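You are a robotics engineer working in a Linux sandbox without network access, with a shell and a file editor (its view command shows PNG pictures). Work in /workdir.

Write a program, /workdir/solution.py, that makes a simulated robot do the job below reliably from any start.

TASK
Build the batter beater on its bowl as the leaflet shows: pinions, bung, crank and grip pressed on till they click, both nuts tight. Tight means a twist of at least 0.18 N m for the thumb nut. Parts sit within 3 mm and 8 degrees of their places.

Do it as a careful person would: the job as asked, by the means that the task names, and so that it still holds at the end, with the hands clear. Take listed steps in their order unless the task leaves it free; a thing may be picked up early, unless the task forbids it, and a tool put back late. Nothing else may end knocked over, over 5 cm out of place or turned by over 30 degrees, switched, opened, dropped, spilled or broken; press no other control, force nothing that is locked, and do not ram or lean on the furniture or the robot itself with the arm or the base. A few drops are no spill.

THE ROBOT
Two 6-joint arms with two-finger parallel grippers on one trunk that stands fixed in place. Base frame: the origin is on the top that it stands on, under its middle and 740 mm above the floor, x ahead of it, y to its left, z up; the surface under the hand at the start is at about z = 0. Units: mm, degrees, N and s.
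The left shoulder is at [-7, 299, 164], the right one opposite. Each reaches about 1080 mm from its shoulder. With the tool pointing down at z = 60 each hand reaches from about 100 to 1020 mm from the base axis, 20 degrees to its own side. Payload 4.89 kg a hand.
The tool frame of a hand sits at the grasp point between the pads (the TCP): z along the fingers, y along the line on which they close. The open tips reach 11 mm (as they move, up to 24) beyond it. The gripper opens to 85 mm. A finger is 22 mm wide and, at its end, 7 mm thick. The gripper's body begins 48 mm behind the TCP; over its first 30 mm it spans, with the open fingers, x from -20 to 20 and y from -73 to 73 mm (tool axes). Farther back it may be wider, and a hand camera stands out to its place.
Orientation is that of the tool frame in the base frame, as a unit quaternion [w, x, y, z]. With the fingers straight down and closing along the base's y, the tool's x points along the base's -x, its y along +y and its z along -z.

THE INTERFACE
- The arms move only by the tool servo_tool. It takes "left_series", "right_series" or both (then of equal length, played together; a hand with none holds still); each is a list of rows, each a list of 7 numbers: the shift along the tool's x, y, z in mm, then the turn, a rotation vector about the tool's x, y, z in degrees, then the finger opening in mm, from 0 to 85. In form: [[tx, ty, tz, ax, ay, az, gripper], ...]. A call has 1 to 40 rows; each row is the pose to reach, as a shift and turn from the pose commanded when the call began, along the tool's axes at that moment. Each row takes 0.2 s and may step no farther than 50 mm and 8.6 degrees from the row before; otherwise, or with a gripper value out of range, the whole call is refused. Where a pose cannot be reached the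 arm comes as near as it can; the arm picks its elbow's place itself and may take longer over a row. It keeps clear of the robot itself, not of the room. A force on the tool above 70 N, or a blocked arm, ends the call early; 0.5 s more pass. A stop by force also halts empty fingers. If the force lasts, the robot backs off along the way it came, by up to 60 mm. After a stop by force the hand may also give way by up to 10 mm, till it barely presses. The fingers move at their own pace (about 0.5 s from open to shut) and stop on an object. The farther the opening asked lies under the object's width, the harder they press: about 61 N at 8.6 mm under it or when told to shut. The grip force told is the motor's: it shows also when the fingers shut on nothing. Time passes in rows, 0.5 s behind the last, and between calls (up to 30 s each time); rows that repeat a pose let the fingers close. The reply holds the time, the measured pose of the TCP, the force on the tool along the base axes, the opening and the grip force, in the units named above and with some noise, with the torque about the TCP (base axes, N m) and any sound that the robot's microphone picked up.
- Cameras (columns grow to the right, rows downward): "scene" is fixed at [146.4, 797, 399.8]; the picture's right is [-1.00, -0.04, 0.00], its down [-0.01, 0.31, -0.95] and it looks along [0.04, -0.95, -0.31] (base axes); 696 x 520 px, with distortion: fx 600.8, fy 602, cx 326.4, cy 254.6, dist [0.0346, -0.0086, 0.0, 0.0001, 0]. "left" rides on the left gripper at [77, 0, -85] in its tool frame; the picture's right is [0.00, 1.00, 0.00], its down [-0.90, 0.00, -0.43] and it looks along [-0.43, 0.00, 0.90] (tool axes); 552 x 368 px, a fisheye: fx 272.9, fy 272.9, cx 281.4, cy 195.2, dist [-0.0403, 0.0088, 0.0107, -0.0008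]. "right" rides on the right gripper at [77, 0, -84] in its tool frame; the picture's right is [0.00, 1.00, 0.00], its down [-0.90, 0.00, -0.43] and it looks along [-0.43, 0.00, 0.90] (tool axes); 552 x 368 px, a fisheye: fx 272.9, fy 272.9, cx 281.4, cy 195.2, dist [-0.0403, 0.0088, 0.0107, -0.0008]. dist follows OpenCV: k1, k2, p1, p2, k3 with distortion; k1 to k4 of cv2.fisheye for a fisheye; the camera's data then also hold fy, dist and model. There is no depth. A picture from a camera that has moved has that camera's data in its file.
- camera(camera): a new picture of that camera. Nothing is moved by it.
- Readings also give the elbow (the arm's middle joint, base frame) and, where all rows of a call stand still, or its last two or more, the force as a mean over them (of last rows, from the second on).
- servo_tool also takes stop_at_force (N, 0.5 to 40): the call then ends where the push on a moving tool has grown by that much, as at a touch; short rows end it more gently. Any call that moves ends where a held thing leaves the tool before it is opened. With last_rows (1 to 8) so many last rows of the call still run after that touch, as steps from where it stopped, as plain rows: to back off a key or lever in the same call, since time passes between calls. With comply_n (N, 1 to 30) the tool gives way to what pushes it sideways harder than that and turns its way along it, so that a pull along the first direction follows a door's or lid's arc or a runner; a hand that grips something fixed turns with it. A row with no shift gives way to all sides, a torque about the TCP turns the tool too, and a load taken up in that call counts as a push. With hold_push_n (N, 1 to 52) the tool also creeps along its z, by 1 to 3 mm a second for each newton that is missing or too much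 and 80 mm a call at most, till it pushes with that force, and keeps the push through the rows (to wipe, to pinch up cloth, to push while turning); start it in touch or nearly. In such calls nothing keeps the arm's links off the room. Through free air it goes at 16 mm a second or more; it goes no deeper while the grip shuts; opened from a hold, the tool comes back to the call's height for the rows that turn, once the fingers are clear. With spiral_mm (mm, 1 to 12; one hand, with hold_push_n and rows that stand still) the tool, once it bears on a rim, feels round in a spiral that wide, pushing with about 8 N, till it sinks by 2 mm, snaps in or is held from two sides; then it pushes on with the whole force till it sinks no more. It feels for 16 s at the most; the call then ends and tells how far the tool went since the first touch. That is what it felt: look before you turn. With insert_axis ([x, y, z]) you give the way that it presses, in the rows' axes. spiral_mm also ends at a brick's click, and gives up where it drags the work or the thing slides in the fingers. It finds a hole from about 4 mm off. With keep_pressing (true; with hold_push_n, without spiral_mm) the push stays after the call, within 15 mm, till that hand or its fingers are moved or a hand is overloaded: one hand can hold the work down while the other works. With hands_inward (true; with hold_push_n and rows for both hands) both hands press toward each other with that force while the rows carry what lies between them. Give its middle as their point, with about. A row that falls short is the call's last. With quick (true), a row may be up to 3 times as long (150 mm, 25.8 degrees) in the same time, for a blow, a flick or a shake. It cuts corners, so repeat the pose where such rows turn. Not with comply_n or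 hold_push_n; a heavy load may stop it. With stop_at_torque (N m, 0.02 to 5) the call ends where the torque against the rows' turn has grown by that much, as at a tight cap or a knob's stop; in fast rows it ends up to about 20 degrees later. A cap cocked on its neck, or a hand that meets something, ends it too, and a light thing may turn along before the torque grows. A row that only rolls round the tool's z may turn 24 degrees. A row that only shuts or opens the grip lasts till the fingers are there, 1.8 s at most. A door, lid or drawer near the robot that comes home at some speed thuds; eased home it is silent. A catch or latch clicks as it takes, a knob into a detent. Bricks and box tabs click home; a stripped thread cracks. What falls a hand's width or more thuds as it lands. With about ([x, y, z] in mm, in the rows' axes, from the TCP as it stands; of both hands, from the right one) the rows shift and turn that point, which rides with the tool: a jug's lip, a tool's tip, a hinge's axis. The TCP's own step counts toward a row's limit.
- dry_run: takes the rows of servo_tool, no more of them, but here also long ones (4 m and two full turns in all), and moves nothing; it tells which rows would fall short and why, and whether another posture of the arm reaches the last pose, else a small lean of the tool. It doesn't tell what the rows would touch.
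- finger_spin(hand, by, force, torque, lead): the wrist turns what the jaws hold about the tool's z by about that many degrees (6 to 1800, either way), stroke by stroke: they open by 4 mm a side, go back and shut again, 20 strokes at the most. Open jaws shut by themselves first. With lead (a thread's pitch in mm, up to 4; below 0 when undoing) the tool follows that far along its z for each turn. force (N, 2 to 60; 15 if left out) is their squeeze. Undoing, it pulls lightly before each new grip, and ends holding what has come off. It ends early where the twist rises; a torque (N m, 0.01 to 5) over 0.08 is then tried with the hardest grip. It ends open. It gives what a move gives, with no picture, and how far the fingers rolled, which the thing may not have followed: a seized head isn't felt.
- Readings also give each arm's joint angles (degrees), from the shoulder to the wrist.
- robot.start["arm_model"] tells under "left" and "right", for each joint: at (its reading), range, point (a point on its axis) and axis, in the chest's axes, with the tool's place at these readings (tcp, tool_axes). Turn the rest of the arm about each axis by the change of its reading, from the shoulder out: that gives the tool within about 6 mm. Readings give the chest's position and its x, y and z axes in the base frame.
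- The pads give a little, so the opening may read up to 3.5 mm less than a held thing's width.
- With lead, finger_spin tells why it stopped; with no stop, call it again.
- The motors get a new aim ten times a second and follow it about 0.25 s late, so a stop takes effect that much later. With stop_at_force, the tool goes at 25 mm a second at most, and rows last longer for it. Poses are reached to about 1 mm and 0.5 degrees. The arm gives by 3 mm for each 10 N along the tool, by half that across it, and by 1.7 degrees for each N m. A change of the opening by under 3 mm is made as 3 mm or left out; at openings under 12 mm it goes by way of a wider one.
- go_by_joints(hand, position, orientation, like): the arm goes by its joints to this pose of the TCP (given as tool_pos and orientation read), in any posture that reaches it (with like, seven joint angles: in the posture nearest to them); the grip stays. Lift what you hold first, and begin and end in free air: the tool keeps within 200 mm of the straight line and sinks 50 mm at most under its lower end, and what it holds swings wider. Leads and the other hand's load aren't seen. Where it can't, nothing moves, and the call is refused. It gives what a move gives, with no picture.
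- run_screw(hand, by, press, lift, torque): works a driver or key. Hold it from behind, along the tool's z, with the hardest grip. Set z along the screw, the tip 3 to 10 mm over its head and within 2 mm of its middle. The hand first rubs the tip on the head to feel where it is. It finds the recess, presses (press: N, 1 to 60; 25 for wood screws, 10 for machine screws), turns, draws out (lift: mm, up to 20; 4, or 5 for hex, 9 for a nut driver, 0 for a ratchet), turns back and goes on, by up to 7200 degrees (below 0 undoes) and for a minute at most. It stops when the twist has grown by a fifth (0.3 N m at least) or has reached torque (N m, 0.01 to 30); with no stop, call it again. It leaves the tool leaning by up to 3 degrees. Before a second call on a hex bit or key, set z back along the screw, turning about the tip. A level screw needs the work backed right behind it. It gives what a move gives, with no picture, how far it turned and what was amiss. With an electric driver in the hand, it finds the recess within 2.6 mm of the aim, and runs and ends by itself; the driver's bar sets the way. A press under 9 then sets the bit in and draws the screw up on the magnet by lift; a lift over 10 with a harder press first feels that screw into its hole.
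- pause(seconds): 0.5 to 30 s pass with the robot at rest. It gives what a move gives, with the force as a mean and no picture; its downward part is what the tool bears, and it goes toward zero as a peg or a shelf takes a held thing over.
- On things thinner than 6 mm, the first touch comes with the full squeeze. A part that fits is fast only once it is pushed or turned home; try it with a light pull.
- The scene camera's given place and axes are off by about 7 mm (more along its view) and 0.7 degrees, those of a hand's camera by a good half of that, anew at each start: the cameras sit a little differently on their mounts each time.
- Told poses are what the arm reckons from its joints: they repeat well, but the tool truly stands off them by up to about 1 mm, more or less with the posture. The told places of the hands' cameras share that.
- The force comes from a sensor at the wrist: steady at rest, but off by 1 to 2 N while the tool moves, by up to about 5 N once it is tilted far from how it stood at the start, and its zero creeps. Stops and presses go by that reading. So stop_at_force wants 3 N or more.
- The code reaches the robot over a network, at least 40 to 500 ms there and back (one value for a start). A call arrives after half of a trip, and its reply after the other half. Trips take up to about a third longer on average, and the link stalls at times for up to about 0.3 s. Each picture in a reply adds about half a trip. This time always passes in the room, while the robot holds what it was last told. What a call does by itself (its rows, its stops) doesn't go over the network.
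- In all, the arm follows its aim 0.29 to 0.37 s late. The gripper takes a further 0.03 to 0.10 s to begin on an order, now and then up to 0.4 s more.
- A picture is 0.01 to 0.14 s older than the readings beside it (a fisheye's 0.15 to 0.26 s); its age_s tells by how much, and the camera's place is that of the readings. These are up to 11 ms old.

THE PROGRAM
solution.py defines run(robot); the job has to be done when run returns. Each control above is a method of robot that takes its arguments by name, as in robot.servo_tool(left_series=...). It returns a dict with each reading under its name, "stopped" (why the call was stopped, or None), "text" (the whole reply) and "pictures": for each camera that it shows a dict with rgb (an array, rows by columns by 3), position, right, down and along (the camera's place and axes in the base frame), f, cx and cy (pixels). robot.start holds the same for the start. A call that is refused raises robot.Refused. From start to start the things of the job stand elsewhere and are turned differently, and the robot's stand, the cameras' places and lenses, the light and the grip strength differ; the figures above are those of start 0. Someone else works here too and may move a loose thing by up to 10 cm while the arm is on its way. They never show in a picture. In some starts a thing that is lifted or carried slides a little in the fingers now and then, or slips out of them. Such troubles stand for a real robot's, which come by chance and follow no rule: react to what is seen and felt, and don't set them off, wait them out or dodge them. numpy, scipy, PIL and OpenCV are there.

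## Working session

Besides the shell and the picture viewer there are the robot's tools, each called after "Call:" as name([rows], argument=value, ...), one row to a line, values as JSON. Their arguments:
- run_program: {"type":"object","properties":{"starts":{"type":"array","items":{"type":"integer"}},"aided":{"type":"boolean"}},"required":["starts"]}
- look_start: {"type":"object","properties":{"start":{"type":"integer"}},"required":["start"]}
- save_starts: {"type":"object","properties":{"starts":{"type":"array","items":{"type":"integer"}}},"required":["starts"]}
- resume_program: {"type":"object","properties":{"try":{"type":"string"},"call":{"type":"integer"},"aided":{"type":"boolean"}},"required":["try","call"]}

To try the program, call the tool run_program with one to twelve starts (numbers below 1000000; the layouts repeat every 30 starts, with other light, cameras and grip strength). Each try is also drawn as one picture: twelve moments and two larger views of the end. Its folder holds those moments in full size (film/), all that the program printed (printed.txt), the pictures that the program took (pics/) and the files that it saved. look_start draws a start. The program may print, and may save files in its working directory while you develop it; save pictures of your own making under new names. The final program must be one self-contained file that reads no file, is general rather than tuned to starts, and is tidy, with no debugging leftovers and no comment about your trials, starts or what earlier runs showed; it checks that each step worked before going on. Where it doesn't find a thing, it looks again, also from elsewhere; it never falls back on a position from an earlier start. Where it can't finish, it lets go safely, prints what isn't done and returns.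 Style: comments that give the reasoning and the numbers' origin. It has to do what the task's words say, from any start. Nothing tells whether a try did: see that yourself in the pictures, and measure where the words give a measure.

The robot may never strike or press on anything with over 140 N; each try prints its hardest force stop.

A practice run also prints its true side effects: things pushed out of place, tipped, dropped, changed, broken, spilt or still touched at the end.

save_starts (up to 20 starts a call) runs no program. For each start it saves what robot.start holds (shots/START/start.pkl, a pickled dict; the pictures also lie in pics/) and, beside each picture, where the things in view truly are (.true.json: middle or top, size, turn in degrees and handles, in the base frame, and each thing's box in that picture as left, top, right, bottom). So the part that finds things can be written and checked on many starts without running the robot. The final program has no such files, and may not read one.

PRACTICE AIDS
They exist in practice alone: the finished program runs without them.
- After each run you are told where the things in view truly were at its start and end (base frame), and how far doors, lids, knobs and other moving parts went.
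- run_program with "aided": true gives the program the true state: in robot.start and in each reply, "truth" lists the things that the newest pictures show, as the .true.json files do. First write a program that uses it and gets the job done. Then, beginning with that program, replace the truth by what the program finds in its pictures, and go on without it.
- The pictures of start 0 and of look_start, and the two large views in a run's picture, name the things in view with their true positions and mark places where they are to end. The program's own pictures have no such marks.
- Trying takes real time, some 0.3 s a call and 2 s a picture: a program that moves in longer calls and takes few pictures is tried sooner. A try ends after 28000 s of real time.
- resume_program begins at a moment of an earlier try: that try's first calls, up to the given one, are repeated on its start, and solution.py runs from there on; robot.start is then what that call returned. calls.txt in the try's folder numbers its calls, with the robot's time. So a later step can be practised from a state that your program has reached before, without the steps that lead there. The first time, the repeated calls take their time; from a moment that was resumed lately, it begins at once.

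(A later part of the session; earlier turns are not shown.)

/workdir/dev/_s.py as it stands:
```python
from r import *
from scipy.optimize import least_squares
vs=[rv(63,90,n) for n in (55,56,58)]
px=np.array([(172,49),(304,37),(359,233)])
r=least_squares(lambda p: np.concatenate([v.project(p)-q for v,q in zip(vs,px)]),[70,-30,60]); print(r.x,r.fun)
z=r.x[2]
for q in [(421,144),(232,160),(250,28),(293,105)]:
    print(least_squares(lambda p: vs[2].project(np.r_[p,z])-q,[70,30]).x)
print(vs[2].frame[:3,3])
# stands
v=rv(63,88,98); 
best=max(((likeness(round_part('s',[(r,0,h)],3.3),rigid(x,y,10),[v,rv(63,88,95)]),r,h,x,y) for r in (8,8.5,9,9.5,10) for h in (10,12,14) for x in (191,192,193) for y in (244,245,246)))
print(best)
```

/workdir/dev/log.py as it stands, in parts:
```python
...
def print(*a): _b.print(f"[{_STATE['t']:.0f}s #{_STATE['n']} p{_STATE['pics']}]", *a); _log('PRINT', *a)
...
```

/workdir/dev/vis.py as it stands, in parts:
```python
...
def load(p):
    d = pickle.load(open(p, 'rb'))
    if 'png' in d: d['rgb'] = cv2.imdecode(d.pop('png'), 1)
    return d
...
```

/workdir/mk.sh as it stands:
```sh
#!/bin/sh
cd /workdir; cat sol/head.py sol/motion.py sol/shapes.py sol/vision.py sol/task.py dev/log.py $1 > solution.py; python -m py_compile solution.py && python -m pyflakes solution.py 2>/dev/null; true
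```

View /workdir/runs/066_start103/film.png

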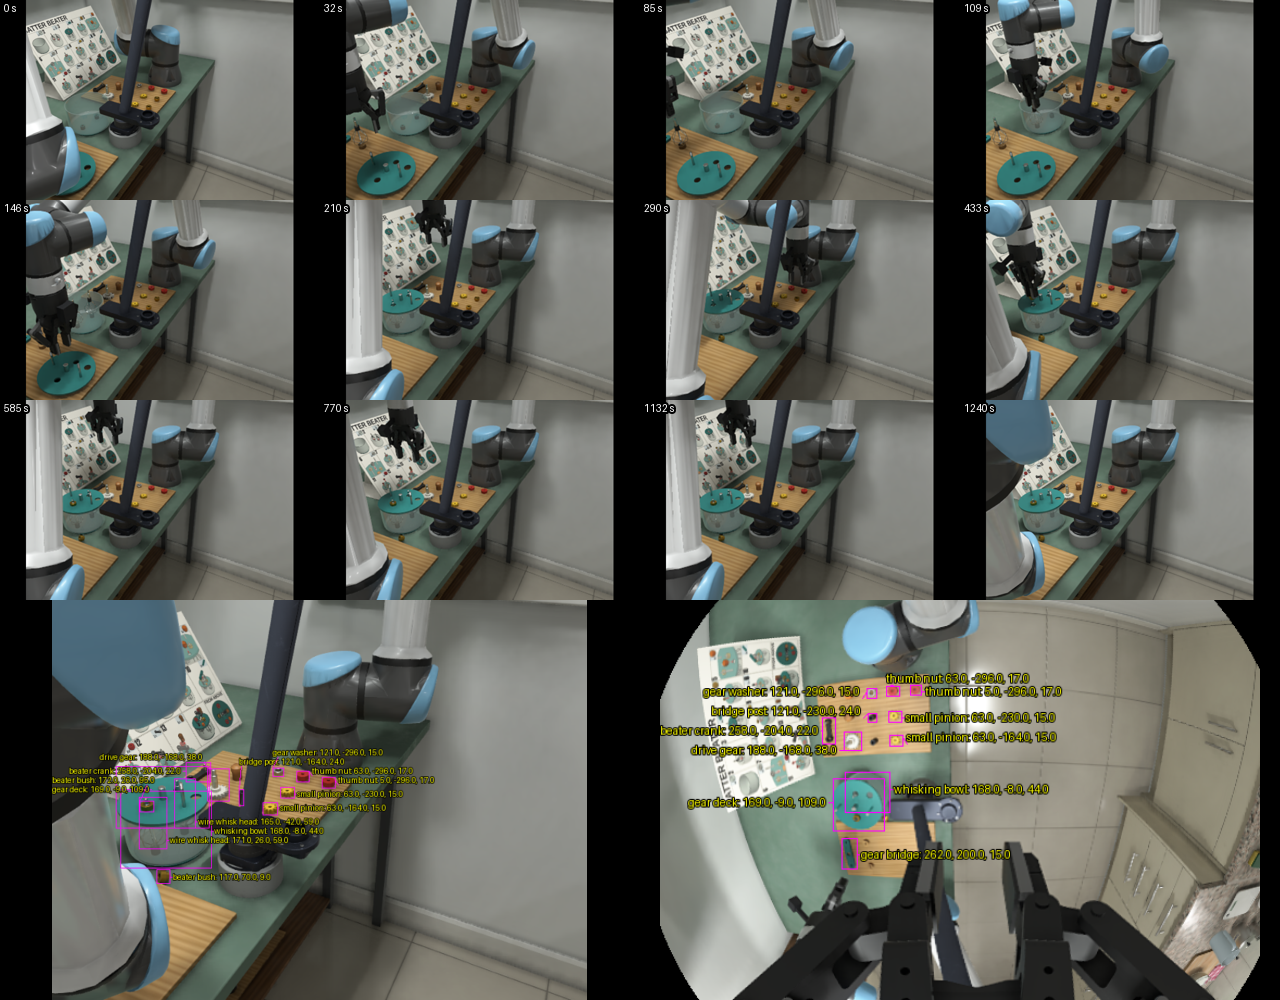

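View /workdir/runs/066_start106/film.png

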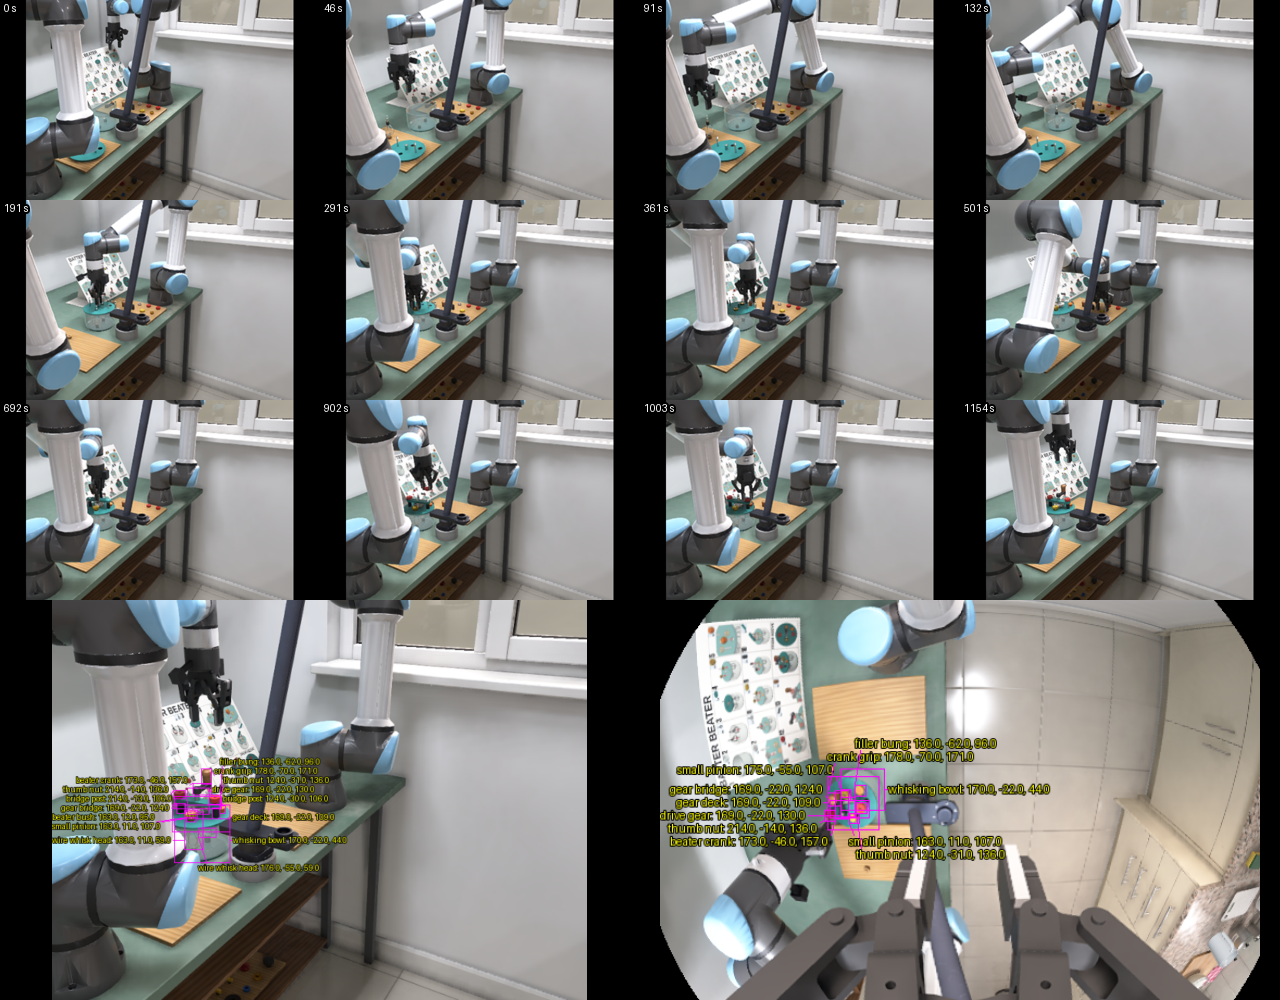

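```bash
cd /workdir && ls runs/066_start103/pics | grep png | tail -90 | tr '\n' ' '; cat p.sh; sed -n 1,80p dev/resume.py; cat runs/066_start103/pics/$(ls runs/066_start103/pics | grep json | tail -1) | head -c 800
```

```text
256_left.png 258_left.png 262_left.png 264_left.png 273_left.png 275_left.png 277_left.png 279_left.png 282_left.png 284_left.png 286_left.png 289_left.png 291_left.png 293_left.png 297_left.png 300_left.png 303_left.png 306_left.png 308_left.png 310_left.png 313_left.png 315_left.png 317_left.png 320_left.png 322_left.png 324_left.png 328_left.png 331_left.png 334_left.png 338_left.png 342_left.png 344_left.png 346_left.png 349_left.png 351_left.png 353_left.png 355_left.png 357_left.png 359_left.png 363_left.png 366_left.png 369_left.png 379_left.png 383_left.png 385_left.png 387_left.png 390_left.png 392_left.png 394_left.png 396_left.png 398_left.png 400_left.png 404_left.png 407_left.png 410_left.png 424_left.png 428_left.png 430_left.png 432_left.png 435_left.png 437_left.png 439_left.png 441_left.png 443_left.png 445_left.png 449_left.png 452_left.png 455_left.png 461_left.png 464_left.png 466_left.png 468_left.png 471_left.png 473_left.png 475_left.png 477_left.png 479_left.png 481_left.png 483_left.png 485_left.png 488_left.png 490_left.png 492_left.png 494_left.png 497_left.png 499_left.png 501_left.png 504_left.png 507_left.png 510_left.png #!/bin/bash
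# run a python snippet from stdin with the dev helpers loaded
cd /workdir/dev && (echo "from r import *"; cat) > /workdir/dev/_s.py && python _s.py
"""python dev/resume.py RUN START PIC < body : builds solution.py that goes on from that picture's state"""
import sys, pickle, subprocess, textwrap
run, start, n = map(int, sys.argv[1:4])
d = pickle.load(open(f'/workdir/runs/{run:03d}_start{start}/p{n:03d}.pkl', 'rb'))
L = lambda a: f'np.array({a.tolist()})'
src = f'''

def _resumed(robot):
    job = Job(robot)
    SH = {{s.name: s for s in (BOWL, WHISK, DECK, BUSH, BUNG, WASHER, GEAR, PINION, POST, BRIDGE, NUT, CRANK, GRIP)}}
    job.left.mount[:], job.right.mount[:] = {L(d['mounts'][0])}, {L(d['mounts'][1])}
    job.work, job.base = {L(d['work'])}, SH[{d['base']!r}]
    job.built = [{', '.join(f"(SH[{k!r}], {L(p)})" for k, p in d['built'])}]
    job.to_do = (ON_BOWL + ON_DECK)[-{d['todo']}:]
    left, right = job.left, job.right
    for h in (left, right):
        h.read(robot.start, h.yaw); h.aim = h.pose.copy(); h.opening = min(h.gap, 85)
    def show(tag, *names):
        t = robot.camera(camera='scene')['truth']; t = t['things'] if isinstance(t, dict) else t
        _log('SHOW', tag, [(x['name'], x['centre'], x['yaw'], x['tilt']) for x in t if any(n in x['name'] for n in names)])
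{textwrap.indent(sys.stdin.read(), '    ')}

def run(robot):
    try: _resumed(_Spy(robot))
    except Exception: _log(_tb.format_exc()); _b.print(_tb.format_exc()[-600:])
'''
open('/workdir/dev/x.py', 'w').write(src)
subprocess.run(['/workdir/mk.sh', 'dev/x.py'])
print('picture was call', d['call'])
{"position": [260.5, 114.0, 178.4], "right": [-0.5237, -0.8519, 0.0011], "down": [-0.7683, 0.4729, 0.4313], "along": [-0.3679, 0.225, -0.9022], "f": 272.9, "cx": 281.4, "cy": 195.2, "fy": 272.9, "dist": [-0.0403, 0.0088, 0.0107, -0.0008], "model": "fisheye", "age_s": 0.198}
```

```bash
cd /workdir && cat sol/shapes.py
```

```text
# ---------------------------------------------------------------- shapes of the parts

def circle(x, y, r):
    """Points and directions round a circle, about 1.5 mm apart."""
    a = np.linspace(0, 2 * np.pi, int(np.clip(4 * r, 16, 120)), endpoint=False)
    return np.stack([x + r * np.cos(a), y + r * np.sin(a)], 1), np.stack([-np.sin(a), np.cos(a)], 1)


def strokes(pairs, spacing=1.5):
    """Points and directions along straight lines, given by their ends."""
    points, directions = [], []
    for a, b in np.asarray(pairs, float):
        length = np.linalg.norm(b - a)
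        count = max(1, round(length / spacing))
        points += [a + (b - a) * (i + 0.5) / count for i in range(count)]
        directions += [(b - a) / length] * count
    return np.array(points), np.array(directions)


def oblong(half_length, r):
    """The lines round a bar along x with half-round ends."""
    ends = [circle(x, 0, r) for x in (half_length, -half_length)]
    ends = [tuple(part[np.abs(points[:, 0]) > half_length] for part in (points, along)) for points, along in ends]
    return ends + [strokes([[(-half_length, y), (half_length, y)] for y in (r, -r)])]


def teeth(count, first, root, tip, root_width, tip_width):
    """Outline of a gear whose teeth taper straight from root to tip; one points at the angle `first`."""
    corners = np.array([[root, -root_width / 2], [tip, -tip_width / 2], [tip, tip_width / 2], [root, root_width / 2]])
    ring = np.vstack([corners @ rigid(yaw=first + 360 * i / count)[:2, :2].T for i in range(count)])
    return strokes(list(zip(ring, np.roll(ring, -1, 0))))


def cage(first):
    """A whisk's six wires, the first of them at this angle round the z axis."""
    profile = [(5.5, 66), (13.7, 53), (20.3, 43), (22.5, 34), (20.4, 26), (12.3, 19.3), (4, 18.2)]  # radius, height
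    wires = [[(*(r * heading(angle)), z) for r, z in profile] for angle in range(first, 360, 60)]
    return strokes([pair for wire in wires for pair in zip(wire, wire[1:])], 4)


WIRE = 0.8  # radius of the whisks' wires


@dataclass(eq=False)
class Shape:
    """A rigid thing in its own frame: upright drums and bores (x, y, radius, bottom, top), and other level edges."""
    name: str
    drums: list
    bores: list = field(default_factory=list)
    lines: list = field(default_factory=list)  # ((points, directions), height)
    cores: list = field(default_factory=list)  # drums that fill the other outlines: they hide, but show no edge
    period: float = 0.0  # degrees after which it looks the same again; 0 if it is round
    faces: tuple = ()  # heights of the level edges by which it is searched for; its top, if none are given
    colour: tuple = ((-180, 180), (0, 1), (0, 1))  # ranges of hue (degrees), saturation and brightness
    least: float = 0.5  # likeness from which it counts as seen
    falls: tuple = ()  # how else it can lie, as tilts about its y axis
    wires: tuple = (np.zeros((0, 3)),) * 2  # points and directions along wires
    lying: dict = field(default_factory=dict)  # for such a tilt, the shape to look for, if that is another

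    def __post_init__(self):
        rims = [(circle(x, y, r), z) for x, y, r, *ends in self.drums + self.bores for z in ends] + self.lines
        self.points = np.vstack([np.c_[p, np.full(len(p), z)] for (p, _), z in rims])
        self.directions = np.vstack([np.c_[d, np.zeros(len(d))] for (_, d), _ in rims])
        self.solids = np.array(self.drums + self.cores, float)
        self.bottom, self.top = self.solids[:, 3].min(), max(self.solids[:, 4].max(), self.points[:, 2].max())
        self.radius = float(np.hypot(self.points[:, 0], self.points[:, 1]).max())
        self.faces = self.faces or (self.top,)
        self.tall = self.top > 40

    def lowest(self, pose):
        """The height of its lowest point in this pose."""
        return apply(pose, [*self.points, *self.wires[0], (0, 0, self.bottom)])[:, 2].min()

    def stance(self, tilt):
        """Its pose on the ground at z = 0, tipped by so much."""
        return rigid(z=-self.lowest(tipped(tilt))) @ tipped(tilt)

    def centred(self, pose):
        """The pose, shifted level till the shape's middle is on the z axis."""
        return rigid(*-self.middle(pose)[:2]) @ pose

    def middle(self, pose):
        return apply(pose, (self.points.min(0) + self.points.max(0)) / 2)

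    def edges(self, eye):
        """Points and directions of the edges that show from `eye`, with the flanks of the drums."""
        middles, along = self.wires
        aside = np.cross(along, eye - middles)
        aside *= WIRE / np.linalg.norm(aside, axis=1, keepdims=True)
        points, directions = [self.points, middles + aside, middles - aside], [self.directions, along, along]
        for x, y, r, low, high in self.drums:
            away = math.hypot(eye[0] - x, eye[1] - y)
            heights = np.arange(low + 1.5, high - 1, 2.0)
            if away > 2 * r and len(heights):
                toward, aside = math.atan2(eye[1] - y, eye[0] - x), math.acos(r / away)
                for a in (toward - aside, toward + aside):
                    points.append([(x + r * math.cos(a), y + r * math.sin(a), z) for z in heights])
                    directions.append([(0, 0, 1)] * len(heights))
        points, directions = np.vstack(points), np.vstack(directions)
        shown = ~self.hides(points, eye, -0.15)
        return points[shown], directions[shown]

    def hides(self, points, eye, margin):
        """Which of the points lie behind this shape, grown by margin, for the eye (all in its frame)."""
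        start, axes = points[:, :2] @ [1, 1j], self.solids[:, :2] @ [1, 1j]
        level, rise = complex(*eye[:2]) - start + 1e-9, eye[2] - points[:, 2] + 1e-9
        along = (axes - start[:, None]) / level[:, None]  # real part: where on its way to the eye a ray passes an axis
        ray, solid = np.nonzero(np.abs(along.imag) < (self.solids[:, 2] + margin) / np.abs(level)[:, None])
        _, _, radius, low, high = self.solids[solid].T
        first, last = np.sort(np.clip((np.stack([low + 0.02, high - 0.02]) - points[ray, 2]) / rise[ray], 0, 1), 0)
        passes = along[ray, solid]
        hit = (last > first) & (np.abs((np.clip(passes.real, first, last) - passes) * level[ray]) < radius + margin)
        ray, low, high = ray[hit], low[hit], high[hit]
        ends, blocked = start[ray] + np.stack([first[hit], last[hit]]) * level[ray], np.ones(len(ray), bool)
        for x, y, r, bottom, top in self.bores:
            blocked &= (high <= bottom) | (low >= top) | (np.abs(ends - complex(x, y)).max(0) >= r - margin)
        return np.bincount(ray[blocked], minlength=len(points)) > 0


def round_part(name, steps, bore=None, **more):
    """A turned part from its (radius, bottom, top) steps."""
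    bores = [(0, 0, bore, min(s[1] for s in steps), max(s[2] for s in steps))] if bore else []
    return Shape(name, [(0, 0, *step) for step in steps], bores, **more)


def joined(base, parts):
    """One shape from base and the (shape, pose) parts on it. Teeth only hide, since a gear may have turned."""
    drums, bores, lines, cores = list(base.drums), list(base.bores), list(base.lines), list(base.cores)
    for shape, pose in parts:
        for own, new in ((shape.drums, drums), (shape.bores, bores), (shape.cores, cores)):
            new += [(*apply(pose, [x, y, 0])[:2], r, low + pose[2, 3], high + pose[2, 3]) for x, y, r, low, high in own]
        if shape in (GEAR, PINION):
            cores.append((*pose[:2, 3], np.abs(shape.points[:, :2]).max(), pose[2, 3], pose[2, 3] + shape.faces[0]))
        else:
            turn = pose[:2, :2].T
            lines += [((points @ turn + pose[:2, 3], directions @ turn), z + pose[2, 3])
                      for (points, directions), z in shape.lines]
    return replace(base, drums=drums, bores=bores, lines=lines, cores=cores)


# Wide enough for a colour cast, the hand's shadow and some glare; they only tell apart parts of like outline.
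TEAL, YELLOW = ((140, 215), (0.15, 1), (0, 1)), ((32, 70), (0.3, 1), (0, 1))
RED, ORANGE, BROWN = ((-30, 12), (0.2, 1), (0, 1)), ((12, 34), (0.45, 1), (0, 1)), ((12, 36), (0.25, 1), (0, 1))
METAL, BLACK = ((-180, 180), (0, 0.4), (0.2, 1)), ((-180, 180), (0, 0.45), (0, 0.65))

SOCKETS = [(0, 34), (0, -34)]  # the whisks' axes, in the bowl and the deck
STUDS = [(46, 0), (-46, 0)]  # the deck's threaded studs
FILLER = (-40, -33)  # the deck's hole for the bung
CRANK_PIN = (0, -48.3)  # the crank's pin for the grip
BOARD = 10.0  # top of the two boards that the kit lies on

# Sizes in mm, measured on the parts. Each frame is turned as the leaflet's view from above shows the part; its
# origin is under the part's axis, but the deck's is on its top face.
BOWL = Shape('bowl', [(x, y, 7.5, 6, 20) for x, y in SOCKETS], [(x, y, 3.3, 6, 20) for x, y in SOCKETS],
             lines=[(circle(0, 0, 70.5), 88), (circle(0, 0, 67.6), 88)], cores=[(0, 0, 1, 0, 6)],
             period=180, faces=(88,), least=0.4)
WHISK = round_part('whisk', [(6.4, 66, 80), (3.9, 80, 97.5), (2.9, 97.5, 107.8)], lines=[(circle(0, 0, 4.3), 19)],
                   cores=[(0, 0, 2.5, 0, 18)], faces=(19, 66, 80, 97.5, 107.8), colour=BLACK, least=0.4,
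                   falls=(105, 107))
# A fallen whisk rests on two of its wires or on one, so it is known where they all are; its foot shows, too.
WHISK.lying = {tilt: replace(WHISK, drums=WHISK.drums + [(0, 0, 2.9, 0, 16.5)], wires=cage(first))
               for tilt, first in ((105, 30), (107, 0))}
WHISK_HUB = round_part('whisk hub', [(4.3, 18.5, 19)])  # where the wires meet: it stays put when the whisk leans
# In the deck's frame, and only its top face, since its flanks mirror.
WHISK_TIP = Shape('whisk tip', [], lines=[(circle(0, 0, 2.6), 18.8)], cores=[(0, 0, 2.6, 17.8, 18.8)])
DECK = Shape('deck', [(0, 0, 73, -5.3, 0), (0, 0, 6, 0, 21)] + [(x, y, 3, 0, 43) for x, y in STUDS],
             lines=[(circle(x, y, 8), 0) for x, y in SOCKETS] + [(circle(*FILLER, 9), 0)],
             cores=[(0, 0, 1, -13.3, -5.3)], period=360, faces=(0,), colour=TEAL)
BUSH = round_part('bush', [(7, 0, 5.7), (9.8, 5.7, 14.1)], 4.8, colour=YELLOW, falls=(90, 180))
BUNG = round_part('bung', [(8.3, 0, 7.6), (12, 7.6, 16.5)], lines=[(circle(0, 0, 10.45), 18.3)],
                  cores=[(0, 0, 10.45, 16.5, 18.3)], colour=ORANGE, falls=(90, 180))
WASHER = round_part('washer', [(10.8, 0, 9.2)], 6.7, colour=METAL, falls=(90,))
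GEAR = Shape('drive gear', [(0, 0, 10, 10, 16.5), (0, 0, 6, 16.5, 43), (0, 0, 4.75, 43, 56)],
             lines=[(teeth(18, 90, 18.8, 24, 4.2, 1.6), 10)], cores=[(0, 0, 21, 0, 10)], period=20, faces=(10,),
             colour=METAL, least=0.33, falls=(113,))
# Seen edge on, the outline of its teeth would match any straight line.
GEAR.lying = {113: replace(GEAR, lines=[], bores=[(0, 0, 6.3, 0, 9)], cores=[(0, 0, 22, 0, 10)])}
PINION = Shape('pinion', [], [(0, 0, 3.25, 0, 10.2)], lines=[(teeth(10, 0, 9.25, 13.6, 2.1, 1), 10.2)],
               cores=[(0, 0, 11, 0, 10.2)], period=36, colour=YELLOW, least=0.28)
POST = round_part('post', [(7.9, 0, 27.3)], 3.6, colour=BLACK, falls=(90,))
BRIDGE = Shape('bridge', [], [(x, y, 3.3, 0, 9) for x, y in STUDS] + [(0, 0, 6.2, 0, 9)],
               lines=[(line, z) for z in (0, 9) for line in oblong(46, 13)],
               cores=[(x, 0, 13, 0, 9) for x in np.linspace(-46, 46, 24)], period=180, colour=TEAL)
NUT = round_part('thumb nut', [(8, 0, 5), (12.65, 5, 14)], 3.3, colour=RED, falls=(90, 180))
CRANK = Shape('crank', [(0, 0, 9.8, 0, 14), (*CRANK_PIN, 9, 0, 9), (*CRANK_PIN, 2.8, 9, 23.8)], [(0, 0, 4.8, 0, 14)],
              lines=[(strokes([[(x, -9), (x, -41)] for x in (6.75, -6.75)]), z) for z in (2, 9)],
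              cores=[(0, y, 6.75, 2, 9) for y in np.linspace(-14, -42, 10)], period=360, faces=(9, 14), colour=BLACK,
              falls=(90, -90))
GRIP = Shape('grip', [(0, 0, 9.7, 0, 15.4)], lines=[(circle(0, 0, r), z) for r, z in ((11.6, 29), (7, 33.3))],
             cores=[(0, 0, *step) for step in ((9.5, 15.4, 19), (10.2, 19, 23), (11.2, 23, 29), (7, 29, 33.3))],
             faces=(0, 29), colour=BROWN, least=0.4, falls=(86,))
STAND = round_part('whisk stand', [(10, 0, 14)])
BRACKET = Shape('bracket', [(x, 0, 29, 93, 103) for x in range(-45, 46, 15)])  # of the robot's mast, in the base frame
```

```bash
cd /workdir && cat sol/vision.py
```

```text
# ---------------------------------------------------------------- seeing

FINGER_TIP = 24.0  # how far the tips reach beyond the TCP when they are no more than 25 mm apart


def faint(colours):
    """Slope (levels per pixel) under which an edge counts for little: that of the boards' grain, 4 % of the light."""
    return 0.04 * (colours.mean(-1) + 30)


def tip_reach(gap):
    """The tips draw back on an arc as they open, to 11 mm at 85 mm."""
    return float(np.interp(gap, [25, 38, 45, 60, 85], [FINGER_TIP, 22.2, 21.2, 18.5, 11]))


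class View:
    """A picture of a hand's fisheye camera. `mount` is shared by all its pictures: true pose = told pose @ mount."""

    def __init__(self, picture, mount, tool, gap):
        self.picture, self.mount, self.tool, self.gap = picture, mount, tool, gap
        self.rgb = cv2.GaussianBlur(picture['rgb'].astype(np.float32), (0, 0), 0.6)
        u, _, v = np.linalg.svd(np.stack([picture[axis] for axis in ('right', 'down', 'along')], 1))
        self.told = np.eye(4)
        self.told[:3, :3], self.told[:3, 3] = u @ v, picture['position']

    @property
    def frame(self):
        return self.told @ self.mount

    def project(self, points, frame=None):
        """Pixels of points in the base frame, by the model of cv2.fisheye."""
        frame = self.frame if frame is None else frame
        x, y, z = np.moveaxis((points - frame[:3, 3]) @ frame[:3, :3], -1, 0)
        off_axis = np.hypot(x, y)
        angle = np.arctan2(off_axis, z)
        scale = angle * np.polyval([*self.picture['dist'][::-1], 1], angle ** 2) / np.maximum(off_axis, 1e-9)
        return np.stack([self.picture['cx'] + self.picture['f'] * x * scale,
                         self.picture['cy'] + self.picture['fy'] * y * scale], -1)

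    def sample(self, pixels):
        """Colours at an array of rows by columns by (u, v)."""
        return cv2.remap(self.rgb, pixels.astype(np.float32), None, cv2.INTER_CUBIC, borderMode=cv2.BORDER_REPLICATE)

    def shows(self, points):
        """Which points are inside the picture's bright circle and not behind the gripper."""
        u, v = np.moveaxis(self.project(points), -1, 0)
        rows, columns = self.rgb.shape[:2]
        shown = (u > 4) & (u < columns - 5) & (v > 4) & (v < rows - 5)
        shown &= np.hypot(u - self.picture['cx'], v - self.picture['cy']) < 0.97 * self.picture['f']
        back = np.linalg.inv(self.tool)
        eye, local = apply(back, self.frame[:3, 3]), apply(back, points)
        for x in (11.5, 0, -11.5):  # front, middle and back of the 22 mm wide fingers
            at = eye + (local - eye) * np.clip((eye[0] - x) / np.maximum(eye[0] - local[..., :1], 1e-6), 0, 1)
            behind_tip = tip_reach(self.gap) + 1 - at[..., 2]
            outward = np.abs(at[..., 1]) - self.gap / 2
            thick = np.interp(behind_tip, [0, 20, 21, 37, 38], [9, 9, 16, 16, 70])  # finger, knuckle, linkage
            finger, body = (outward > -1) & (outward < thick), at[..., 2] < -40
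            shown &= ~((at[..., 0] < 11.6) & (behind_tip > 0) & (finger | body))
        return shown

    def edges(self, shape, pose, others=()):
        """The shape's edges in this picture: points in its frame, their pixels and unit normals there."""
        eye = self.frame[:3, 3]
        local, directions = shape.edges(apply(np.linalg.inv(pose), eye))
        points = apply(pose, local)
        shown = self.shows(points)
        for other, place in others:
            back = np.linalg.inv(place)
            shown &= ~other.hides(apply(back, points), apply(back, eye), 0.5)
        pixels = self.project(points[shown])
        along = self.project(apply(pose, local[shown] + directions[shown])) - pixels
        along /= np.linalg.norm(along, axis=1, keepdims=True) + 1e-9
        return local[shown], pixels, along[:, ::-1] * [1, -1]

    def nearest_edges(self, pixels, normals, reach):
        """How far along each normal the best colour edge within reach (pixels) lies, and a weight for it."""
        steps = np.arange(-reach - 1, reach + 1.01, 0.5)
        line = pixels[:, None] + steps[:, None] * normals[:, None]
        aside = (normals[:, ::-1] * [1, -1])[:, None]
        profile = sum(self.sample(line + k * aside) for k in (-0.8, 0, 0.8)) / 3
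        slope, steps = np.linalg.norm(profile[:, 2:] - profile[:, :-2], axis=2), steps[1:-1]
        before, middle, after = slope[:, :-2], slope[:, 1:-1], slope[:, 2:]
        merit = ((middle >= before) & (middle >= after)) * np.sqrt(middle) * np.exp(-(steps[1:-1] / reach) ** 2)
        best = np.arange(len(pixels)), merit.argmax(1)
        between = 0.5 * (before[best] - after[best]) / np.minimum(before[best] - 2 * middle[best] + after[best], -1e-6)
        weight = (merit[best] > 0) * middle[best] ** 2 / (middle[best] ** 2 + (1.5 * faint(profile.mean(1))) ** 2)
        return steps[1:-1][best[1]] + 0.5 * np.clip(between, -1, 1), weight

    def agreement(self, pixels, normals):
        """Per edge point: near 1 where the picture has an edge that runs the same way, about 0 by chance."""
        aside = normals[:, ::-1] * [1, -1]
        cross = pixels[:, None] + 0.5 * np.stack([normals, -normals, aside, -aside], 1)
        a, b, c, d = np.moveaxis(self.sample(cross), 1, 0)
        across, along = ((a - b) ** 2).sum(1), ((c - d) ** 2).sum(1)
        return (across - along) / (across + along + faint((a + b) / 2) ** 2)


def likeness(shape, pose, views, others=()):
    """Mean agreement of the shape's edges with the pictures; a handful of points alone can't make it high."""
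    total, count = 0.0, 10
    for view in views:
        _, pixels, normals = view.edges(shape, pose, others)
        if len(pixels):
            total, count = total + view.agreement(pixels, normals).sum(), count + len(pixels)
    return total / count


def likeliest(shape, poses, views, others=()):
    return max(poses, key=lambda pose: likeness(shape, pose, views, others))


def least_likeness(shape, pose, views, others=()):
    """The likeness of those edges that run the way in which it is least. A board's side matches only one way."""
    ways = np.array([heading(angle) for angle in range(0, 180, 15)])
    total, count = 0.0, 10
    for view in views:
        _, pixels, normals = view.edges(shape, pose, others)
        if len(pixels):
            weights = (normals @ ways.T) ** 4
            total, count = total + view.agreement(pixels, normals) @ weights, count + weights.sum(0)
    return np.min(total / count)


def fit(shape, pose, views, slack, reach=2.5, others=(), about=None, mount_slack=(0,) * 6):
    """The pose at which the shape's edges lie best on those in the pictures.

    slack is the error to expect in the given pose (mm along the axes of the frame `about`, by default its own, then
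    degrees about them; 0 holds a value), reach the error in pixels. With mount_slack, the error to expect in the
    camera's told place, its mount is fitted too, and changed in place.
    """
    about = pose if about is None else about
    within = np.linalg.inv(about) @ pose
    prior = np.array([*slack, *mount_slack], float)
    free = np.flatnonzero(prior)
    values = np.r_[np.zeros(6), untwist(views[0].mount)]
    for window in [w for w in (12, 8, 5, 3.5) if w <= reach] + [min(reach, 2.5), 1.5, 1.5, 1.0]:
        found = []
        for view in views:
            local, pixels, normals = view.edges(shape, about @ twist(values[:6]) @ within, others)
            if len(pixels):
                offsets, weights = view.nearest_edges(pixels, normals, window)
                found.append((view, local, pixels + offsets[:, None] * normals, normals, weights))
        if not found:
            break

        def misses(v):
            place, mount = about @ twist(v[:6]) @ within, twist(v[6:])
            return np.concatenate([((view.project(apply(place, local), view.told @ mount) - seen) * normals).sum(1)
                                   for view, local, seen, normals, _ in found])

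        miss = misses(values)
        slopes = np.stack([(misses(values + 0.01 * np.eye(12)[i]) - miss) / 0.01 for i in free], 1)
        strength, step = np.concatenate([item[4] for item in found]), np.zeros(len(free))
        for _ in range(5):
            # Cauchy weights shut out edges of other things; a pixel's error is taken as 0.5, as neighbours err alike.
            weight = strength / (1 + ((miss + slopes @ step) / (0.3 * window)) ** 2) / 0.5 ** 2
            step = -np.linalg.solve(slopes.T @ (weight[:, None] * slopes) + np.diag(prior[free] ** -2),
                                    slopes.T @ (weight * miss) + values[free] / prior[free] ** 2)
        values[free] += step
        if any(mount_slack):
            views[0].mount[:] = twist(values[6:])
    return about @ twist(values[:6]) @ within


def level_edges(views, z, xs, ys):
    """The edges of the level plane at z as complex numbers of twice their angle, so that dark on light and light
    on dark add up. Only what truly lies at this height falls on the same place in pictures from different sides."""
    plane = np.stack([*np.meshgrid(xs, ys), np.full((len(ys), len(xs)), z)], -1)
    total, count = 0, 0
    for view in views:
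        flat, shown = view.sample(view.project(plane)), view.shows(plane)
        dy, dx = np.gradient(flat, axis=(0, 1))
        xx, yy, xy = (dx * dx).sum(2), (dy * dy).sum(2), (dx * dy).sum(2)
        total, count = total + shown * (xx - yy + 2j * xy) / (xx + yy + faint(flat) ** 2), count + shown
    return (total / np.maximum(count, 1)).astype(np.complex64)


def turns(shape):
    """Yaws through the shape's period, so close that its farthest point moves by 3 mm (172 = 3 mm x 180 / pi)."""
    return np.linspace(0, shape.period, max(1, round(shape.period * shape.radius / 172)), endpoint=False)


def stencil(cells, directions, size):
    """Spectrum of a pattern of edges, whose places and directions are complex numbers."""
    pattern = np.zeros(size, np.complex64)
    np.add.at(pattern, (np.rint(cells.imag).astype(int), np.rint(cells.real).astype(int)), (1j * directions) ** 2)
    return fft.fft2(pattern).conj()


def best_matches(spectrum_at, yaws, area, pad, count):
    """(match, x, y, yaw) at the peaks within the area (x0, x1, y0, y1). spectrum_at(xs, ys, size) gives a function
    of the yaw, which gives the spectrum of the match on that grid."""
    xs, ys = (np.arange(math.floor(low) - pad, high + pad) for low, high in (area[:2], area[2:]))
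    size = [fft.next_fast_len(len(v)) for v in (ys, xs)]
    spectrum, best, best_yaw = spectrum_at(xs, ys, size), np.full(size, -np.inf), np.zeros(size)
    for yaw in yaws:
        match = fft.ifft2(spectrum(yaw)).real
        best_yaw[match > best] = yaw
        best = np.maximum(best, match)
    best, peaks = best[pad:len(ys) - pad, pad:len(xs) - pad].copy(), []
    for _ in range(count):
        row, column = np.unravel_index(best.argmax(), best.shape)
        if best[row, column] > 0:
            peaks.append((best[row, column], xs[pad + column], ys[pad + row], best_yaw[pad + row, pad + column]))
        cv2.circle(best, (int(column), int(row)), 3, 0.0, -1)
    return peaks


def candidates(shape, views, z, area, count):
    """Upright poses at height z where the edges of the shape's faces match best."""
    points, directions = shape.points[:, :2] @ [1, 1j], shape.directions[:, :2] @ [1, 1j]

    def spectrum_at(xs, ys, size):
        faces = [(shape.points[:, 2] == face, fft.fft2(level_edges(views, z + face, xs, ys), size))
                 for face in shape.faces]
        return lambda yaw: sum(seen * stencil(*complex(*heading(yaw)) * np.array([points[on], directions[on]]), size)
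                               for on, seen in faces)

    peaks = best_matches(spectrum_at, turns(shape), area, math.ceil(shape.radius) + 2, count)
    return [rigid(x, y, z, yaw) for _, x, y, yaw in peaks]


def cast(eye, points, z):
    """Where the points fall on the level plane at z, seen from the eye; as complex numbers."""
    return (eye + (points - eye) * (z - eye[2]) / (points[:, 2:] - eye[2]))[:, :2] @ [1, 1j]


def fallen_candidates(shape, view, stance, area, count):
    """Where the shape's outline in this stance, turned any way, matches best. The outline changes with the side that
    it is seen from, so the area is searched in tiles of 60 mm."""
    middle = apply(stance, shape.points).mean(0)
    stance, eye, peaks = rigid(*-middle[:2]) @ stance, view.frame[:3, 3], []
    span = np.linalg.norm(apply(stance, shape.points) - [0, 0, middle[2]], axis=1).max()
    yaws = np.linspace(0, 360, 1 if tilt_of(stance) == 180 else max(18, round(1.5 * span)), endpoint=False)
    for x, y in itertools.product(np.arange(area[0] + 30, area[1] + 29, 60), np.arange(area[2] + 30, area[3] + 29, 60)):
        def outline(yaw, size):
            pose = rigid(x, y, 0, yaw) @ stance
            local, directions = shape.edges(apply(np.linalg.inv(pose), eye))
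            cells, ahead = (cast(eye, apply(pose, points), middle[2]) for points in (local, local + directions))
            return stencil(cells - complex(x, y), ahead - cells, size) / (np.abs(ahead - cells) ** 2).sum()

        def spectrum_at(xs, ys, size):
            seen = fft.fft2(level_edges([view], middle[2], xs, ys), size)
            return lambda yaw: seen * outline(yaw, size)

        peaks += best_matches(spectrum_at, yaws, around(rigid(x, y), 30), math.ceil(1.5 * span) + 2, 3)
    return [rigid(x, y, 0, yaw) @ stance for _, x, y, yaw in sorted(peaks, reverse=True)[:count]]


def has_colour(shape, pose, views):
    """Whether the shape's broad faces have its colour in one of the pictures (in another they may glare)."""
    broad = shape.solids[shape.solids[:, 2] > 0.7 * shape.solids[:, 2].max()]
    points = apply(pose, [(x + 0.75 * r * c, y + 0.75 * r * s, top) for x, y, r, _, top in broad
                          for c, s in map(heading, range(0, 360, 30))])
    (hue_low, hue_high), *ranges = shape.colour
    for view in views:
        colours = view.sample(view.project(points)[None])[0][view.shows(points)]
        if len(colours):
            hue, *rest = cv2.cvtColor(np.clip(np.median(colours, 0)[None, None] / 255, 0, 1), cv2.COLOR_RGB2HSV)[0, 0]
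            if (hue - hue_low) % 360 <= hue_high - hue_low and all(a <= v <= b for v, (a, b) in zip(rest, ranges)):
                return True
    return False


def distinct(shape, views, poses, others, least):
    """(likeness, pose) of the poses that are like enough and of the right colour; the best first, each place once."""
    found = sorted(((likeness(shape, pose, views, others), pose) for pose in poses), key=lambda item: -item[0])
    found = [(score, pose) for score, pose in found if score > least and has_colour(shape, pose, views)]
    return [(score, pose) for i, (score, pose) in enumerate(found)
            if all(overlap(shape, pose, shape, better) < 0 for _, better in found[:i])]


def find(shape, views, heights, area, others=(), count=8, least=None):
    """Wherever the shape is seen upright with its bottom at one of the heights."""
    poses = []
    for z in heights:
        for pose in candidates(shape, views, z - shape.bottom, area, count):
            if shape.period and shape.radius > 70:  # a rim alone doesn't tell the turn
                pose = likeliest(shape, (pose @ rigid(yaw=yaw) for yaw in turns(shape)), views, others)
            poses.append(fit(shape, pose, views, (1.5, 1.5, 0, 0, 0, 3 * bool(shape.period)), 3.5, others))
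    return distinct(shape, views, poses, others, least or shape.least)


def fit_leaning(pose, views, pivot, slack, others=()):
    """A whisk leans by up to 5 degrees in its hole. The upright pose has to be about right at the pivot's height."""
    leans = (twist([0, 0, pivot, *sunflower(i, 0.5), 0]) @ rigid(z=-pivot) for i in range(100))
    pose = likeliest(WHISK, (pose @ lean for lean in leans), views, others)
    return fit(WHISK, pose, views, (slack, slack, slack, 1, 1, 0), 3.5, others, pose @ rigid(z=pivot))


def fit_fallen(shape, pose, views, reach=3.5, others=()):
    """Fit a part that keeps its stance on the ground."""
    return fit(shape, pose, views, (2, 2, 0, 0, 0, 6), reach, others, about=rigid(*shape.middle(pose)))


def fit_propped(shape, pose, views, others=()):
    """A fallen whisk is so long that one end often lies on a board and the other beside it, at a slope of its own."""
    tip = pose @ rigid(z=shape.top)
    starts = [tip @ tipped(more) @ rigid(z=-shape.top) for more in (-8, -4, 0, 4, 8)]
    poses = [fit(shape, p, views, (2, 2, 3, 0, 2, 5), 3.5, others, tip @ tipped(-tilt_of(pose))) for p in starts]
    return likeliest(shape, poses, views, others)


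def find_fallen(shape, views, heights, area, others=(), count=16):
    """Wherever the shape is seen on its side or its head, on one of the heights."""
    found = []
    for tilt in shape.falls:
        model = shape.lying.get(tilt, shape)
        poses = [fit_fallen(model, pose, views, 3.5, others) for z, view in itertools.product(heights, views)
                 for pose in fallen_candidates(model, view, rigid(z=z) @ shape.stance(tilt), area, count)]
        if shape is WHISK:
            roughly = distinct(model, views, poses, others, 0.18)[:4]
            poses = [fit_propped(model, pose, views, others) for _, pose in roughly]
        poses = [pose for pose in poses if least_likeness(model, pose, views, others) > 0.15]
        # Rims that are seen edge on show poorly, so the likeness is lower than that of a standing part.
        found += distinct(model, views, poses, others, 0.3)
    return sorted(found, key=lambda item: -item[0])


def foot_or_head(shape, pose, views):
    """The pose of a part with a collar that seems to stand upright: from above, its outline is the same on its head.
    There the head's likeness is well over the given share of the foot's, and on its foot well under."""
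    share = {BUSH: 0.9, BUNG: 0.8, NUT: 0.68}[shape]
    starts = (likeliest(shape, (rigid(*sunflower(i, 0.5)) @ start for i in range(40)), views)
              for start in (pose, pose @ shape.stance(180)))
    foot, head = (fit(shape, start, views, (1, 1, 0, 0, 0, 0)) for start in starts)
    return head if likeness(shape, head, views) > share * likeness(shape, foot, views) else foot


def overlap(shape, pose, other, place):
    """Above zero if two parts are too near for both to be there. Side by side, their drums' axes are 14 mm apart."""
    own, others = (apply(p, np.c_[s.solids[:, :2], s.solids[:, 3:].mean(1)])[:, :2]
                   for s, p in ((shape, pose), (other, place)))
    return 12 - np.linalg.norm(own[:, None] - others, axis=2).min()


def around(pose, reach):
    """The square area that reaches so far to each side of the pose."""
    x, y = pose[:2, 3]
    return x - reach, x + reach, y - reach, y + reach
```

```bash
cd /workdir && python - <<'E'
import json,cv2,numpy as np
d='runs/066_start103/pics/'
ns=[297,300,303,328,331,334,338,379,424,461]
ims=[]
for n in ns:
    j=json.load(open(d+f'{n:03d}_left.json'))
    R=np.array([j['right'],j['down'],j['along']]).T
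    # tool axes
    C=np.array([[0,1,0],[-0.9026,0,-0.4305],[-0.4305,0,0.9026]]).T
    T=R@C.T
    tcp=np.array(j['position'])-T@[77,0,-85]
    print(n,tcp.round(0),'z axis',T[:,2].round(2),'x axis',T[:,0].round(2))
    im=cv2.imread(d+f'{n:03d}_left.png'); cv2.putText(im,str(n),(10,30),0,1,(0,0,255),2); ims.append(im)
ims+= [np.zeros_like(ims[0])]*2
cv2.imwrite('/tmp/a.png',np.vstack([np.hstack(ims[i:i+3]) for i in range(0,12,3)]))
E
```

```text
297 [115.  70. 103.] z axis [-0.  0. -1.] x axis [-0.52  0.85  0.  ]
300 [116.  69. 148.] z axis [-0.  0. -1.] x axis [0.71 0.71 0.  ]
303 [115.  70. 148.] z axis [-0.  0. -1.] x axis [ 0.85 -0.52 -0.  ]
328 [117.  71. 103.] z axis [ 0.  0. -1.] x axis [-0.52  0.85  0.  ]
331 [116.  70. 148.] z axis [-0.  0. -1.] x axis [0.71 0.71 0.  ]
334 [116.  70. 148.] z axis [ 0.  0. -1.] x axis [ 0.85 -0.52 -0.  ]
338 [113.  78.  98.] z axis [ 0.13 -0.22 -0.97] x axis [-0.48  0.84 -0.26]
379 [118.  69.  96.] z axis [ 0.  0. -1.] x axis [-0.5   0.87 -0.  ]
424 [119.  72.  96.] z axis [-0.  0. -1.] x axis [-0.64  0.77  0.  ]
461 [117.  72.  96.] z axis [-0.  0. -1.] x axis [-0.5   0.87  0.  ]
```

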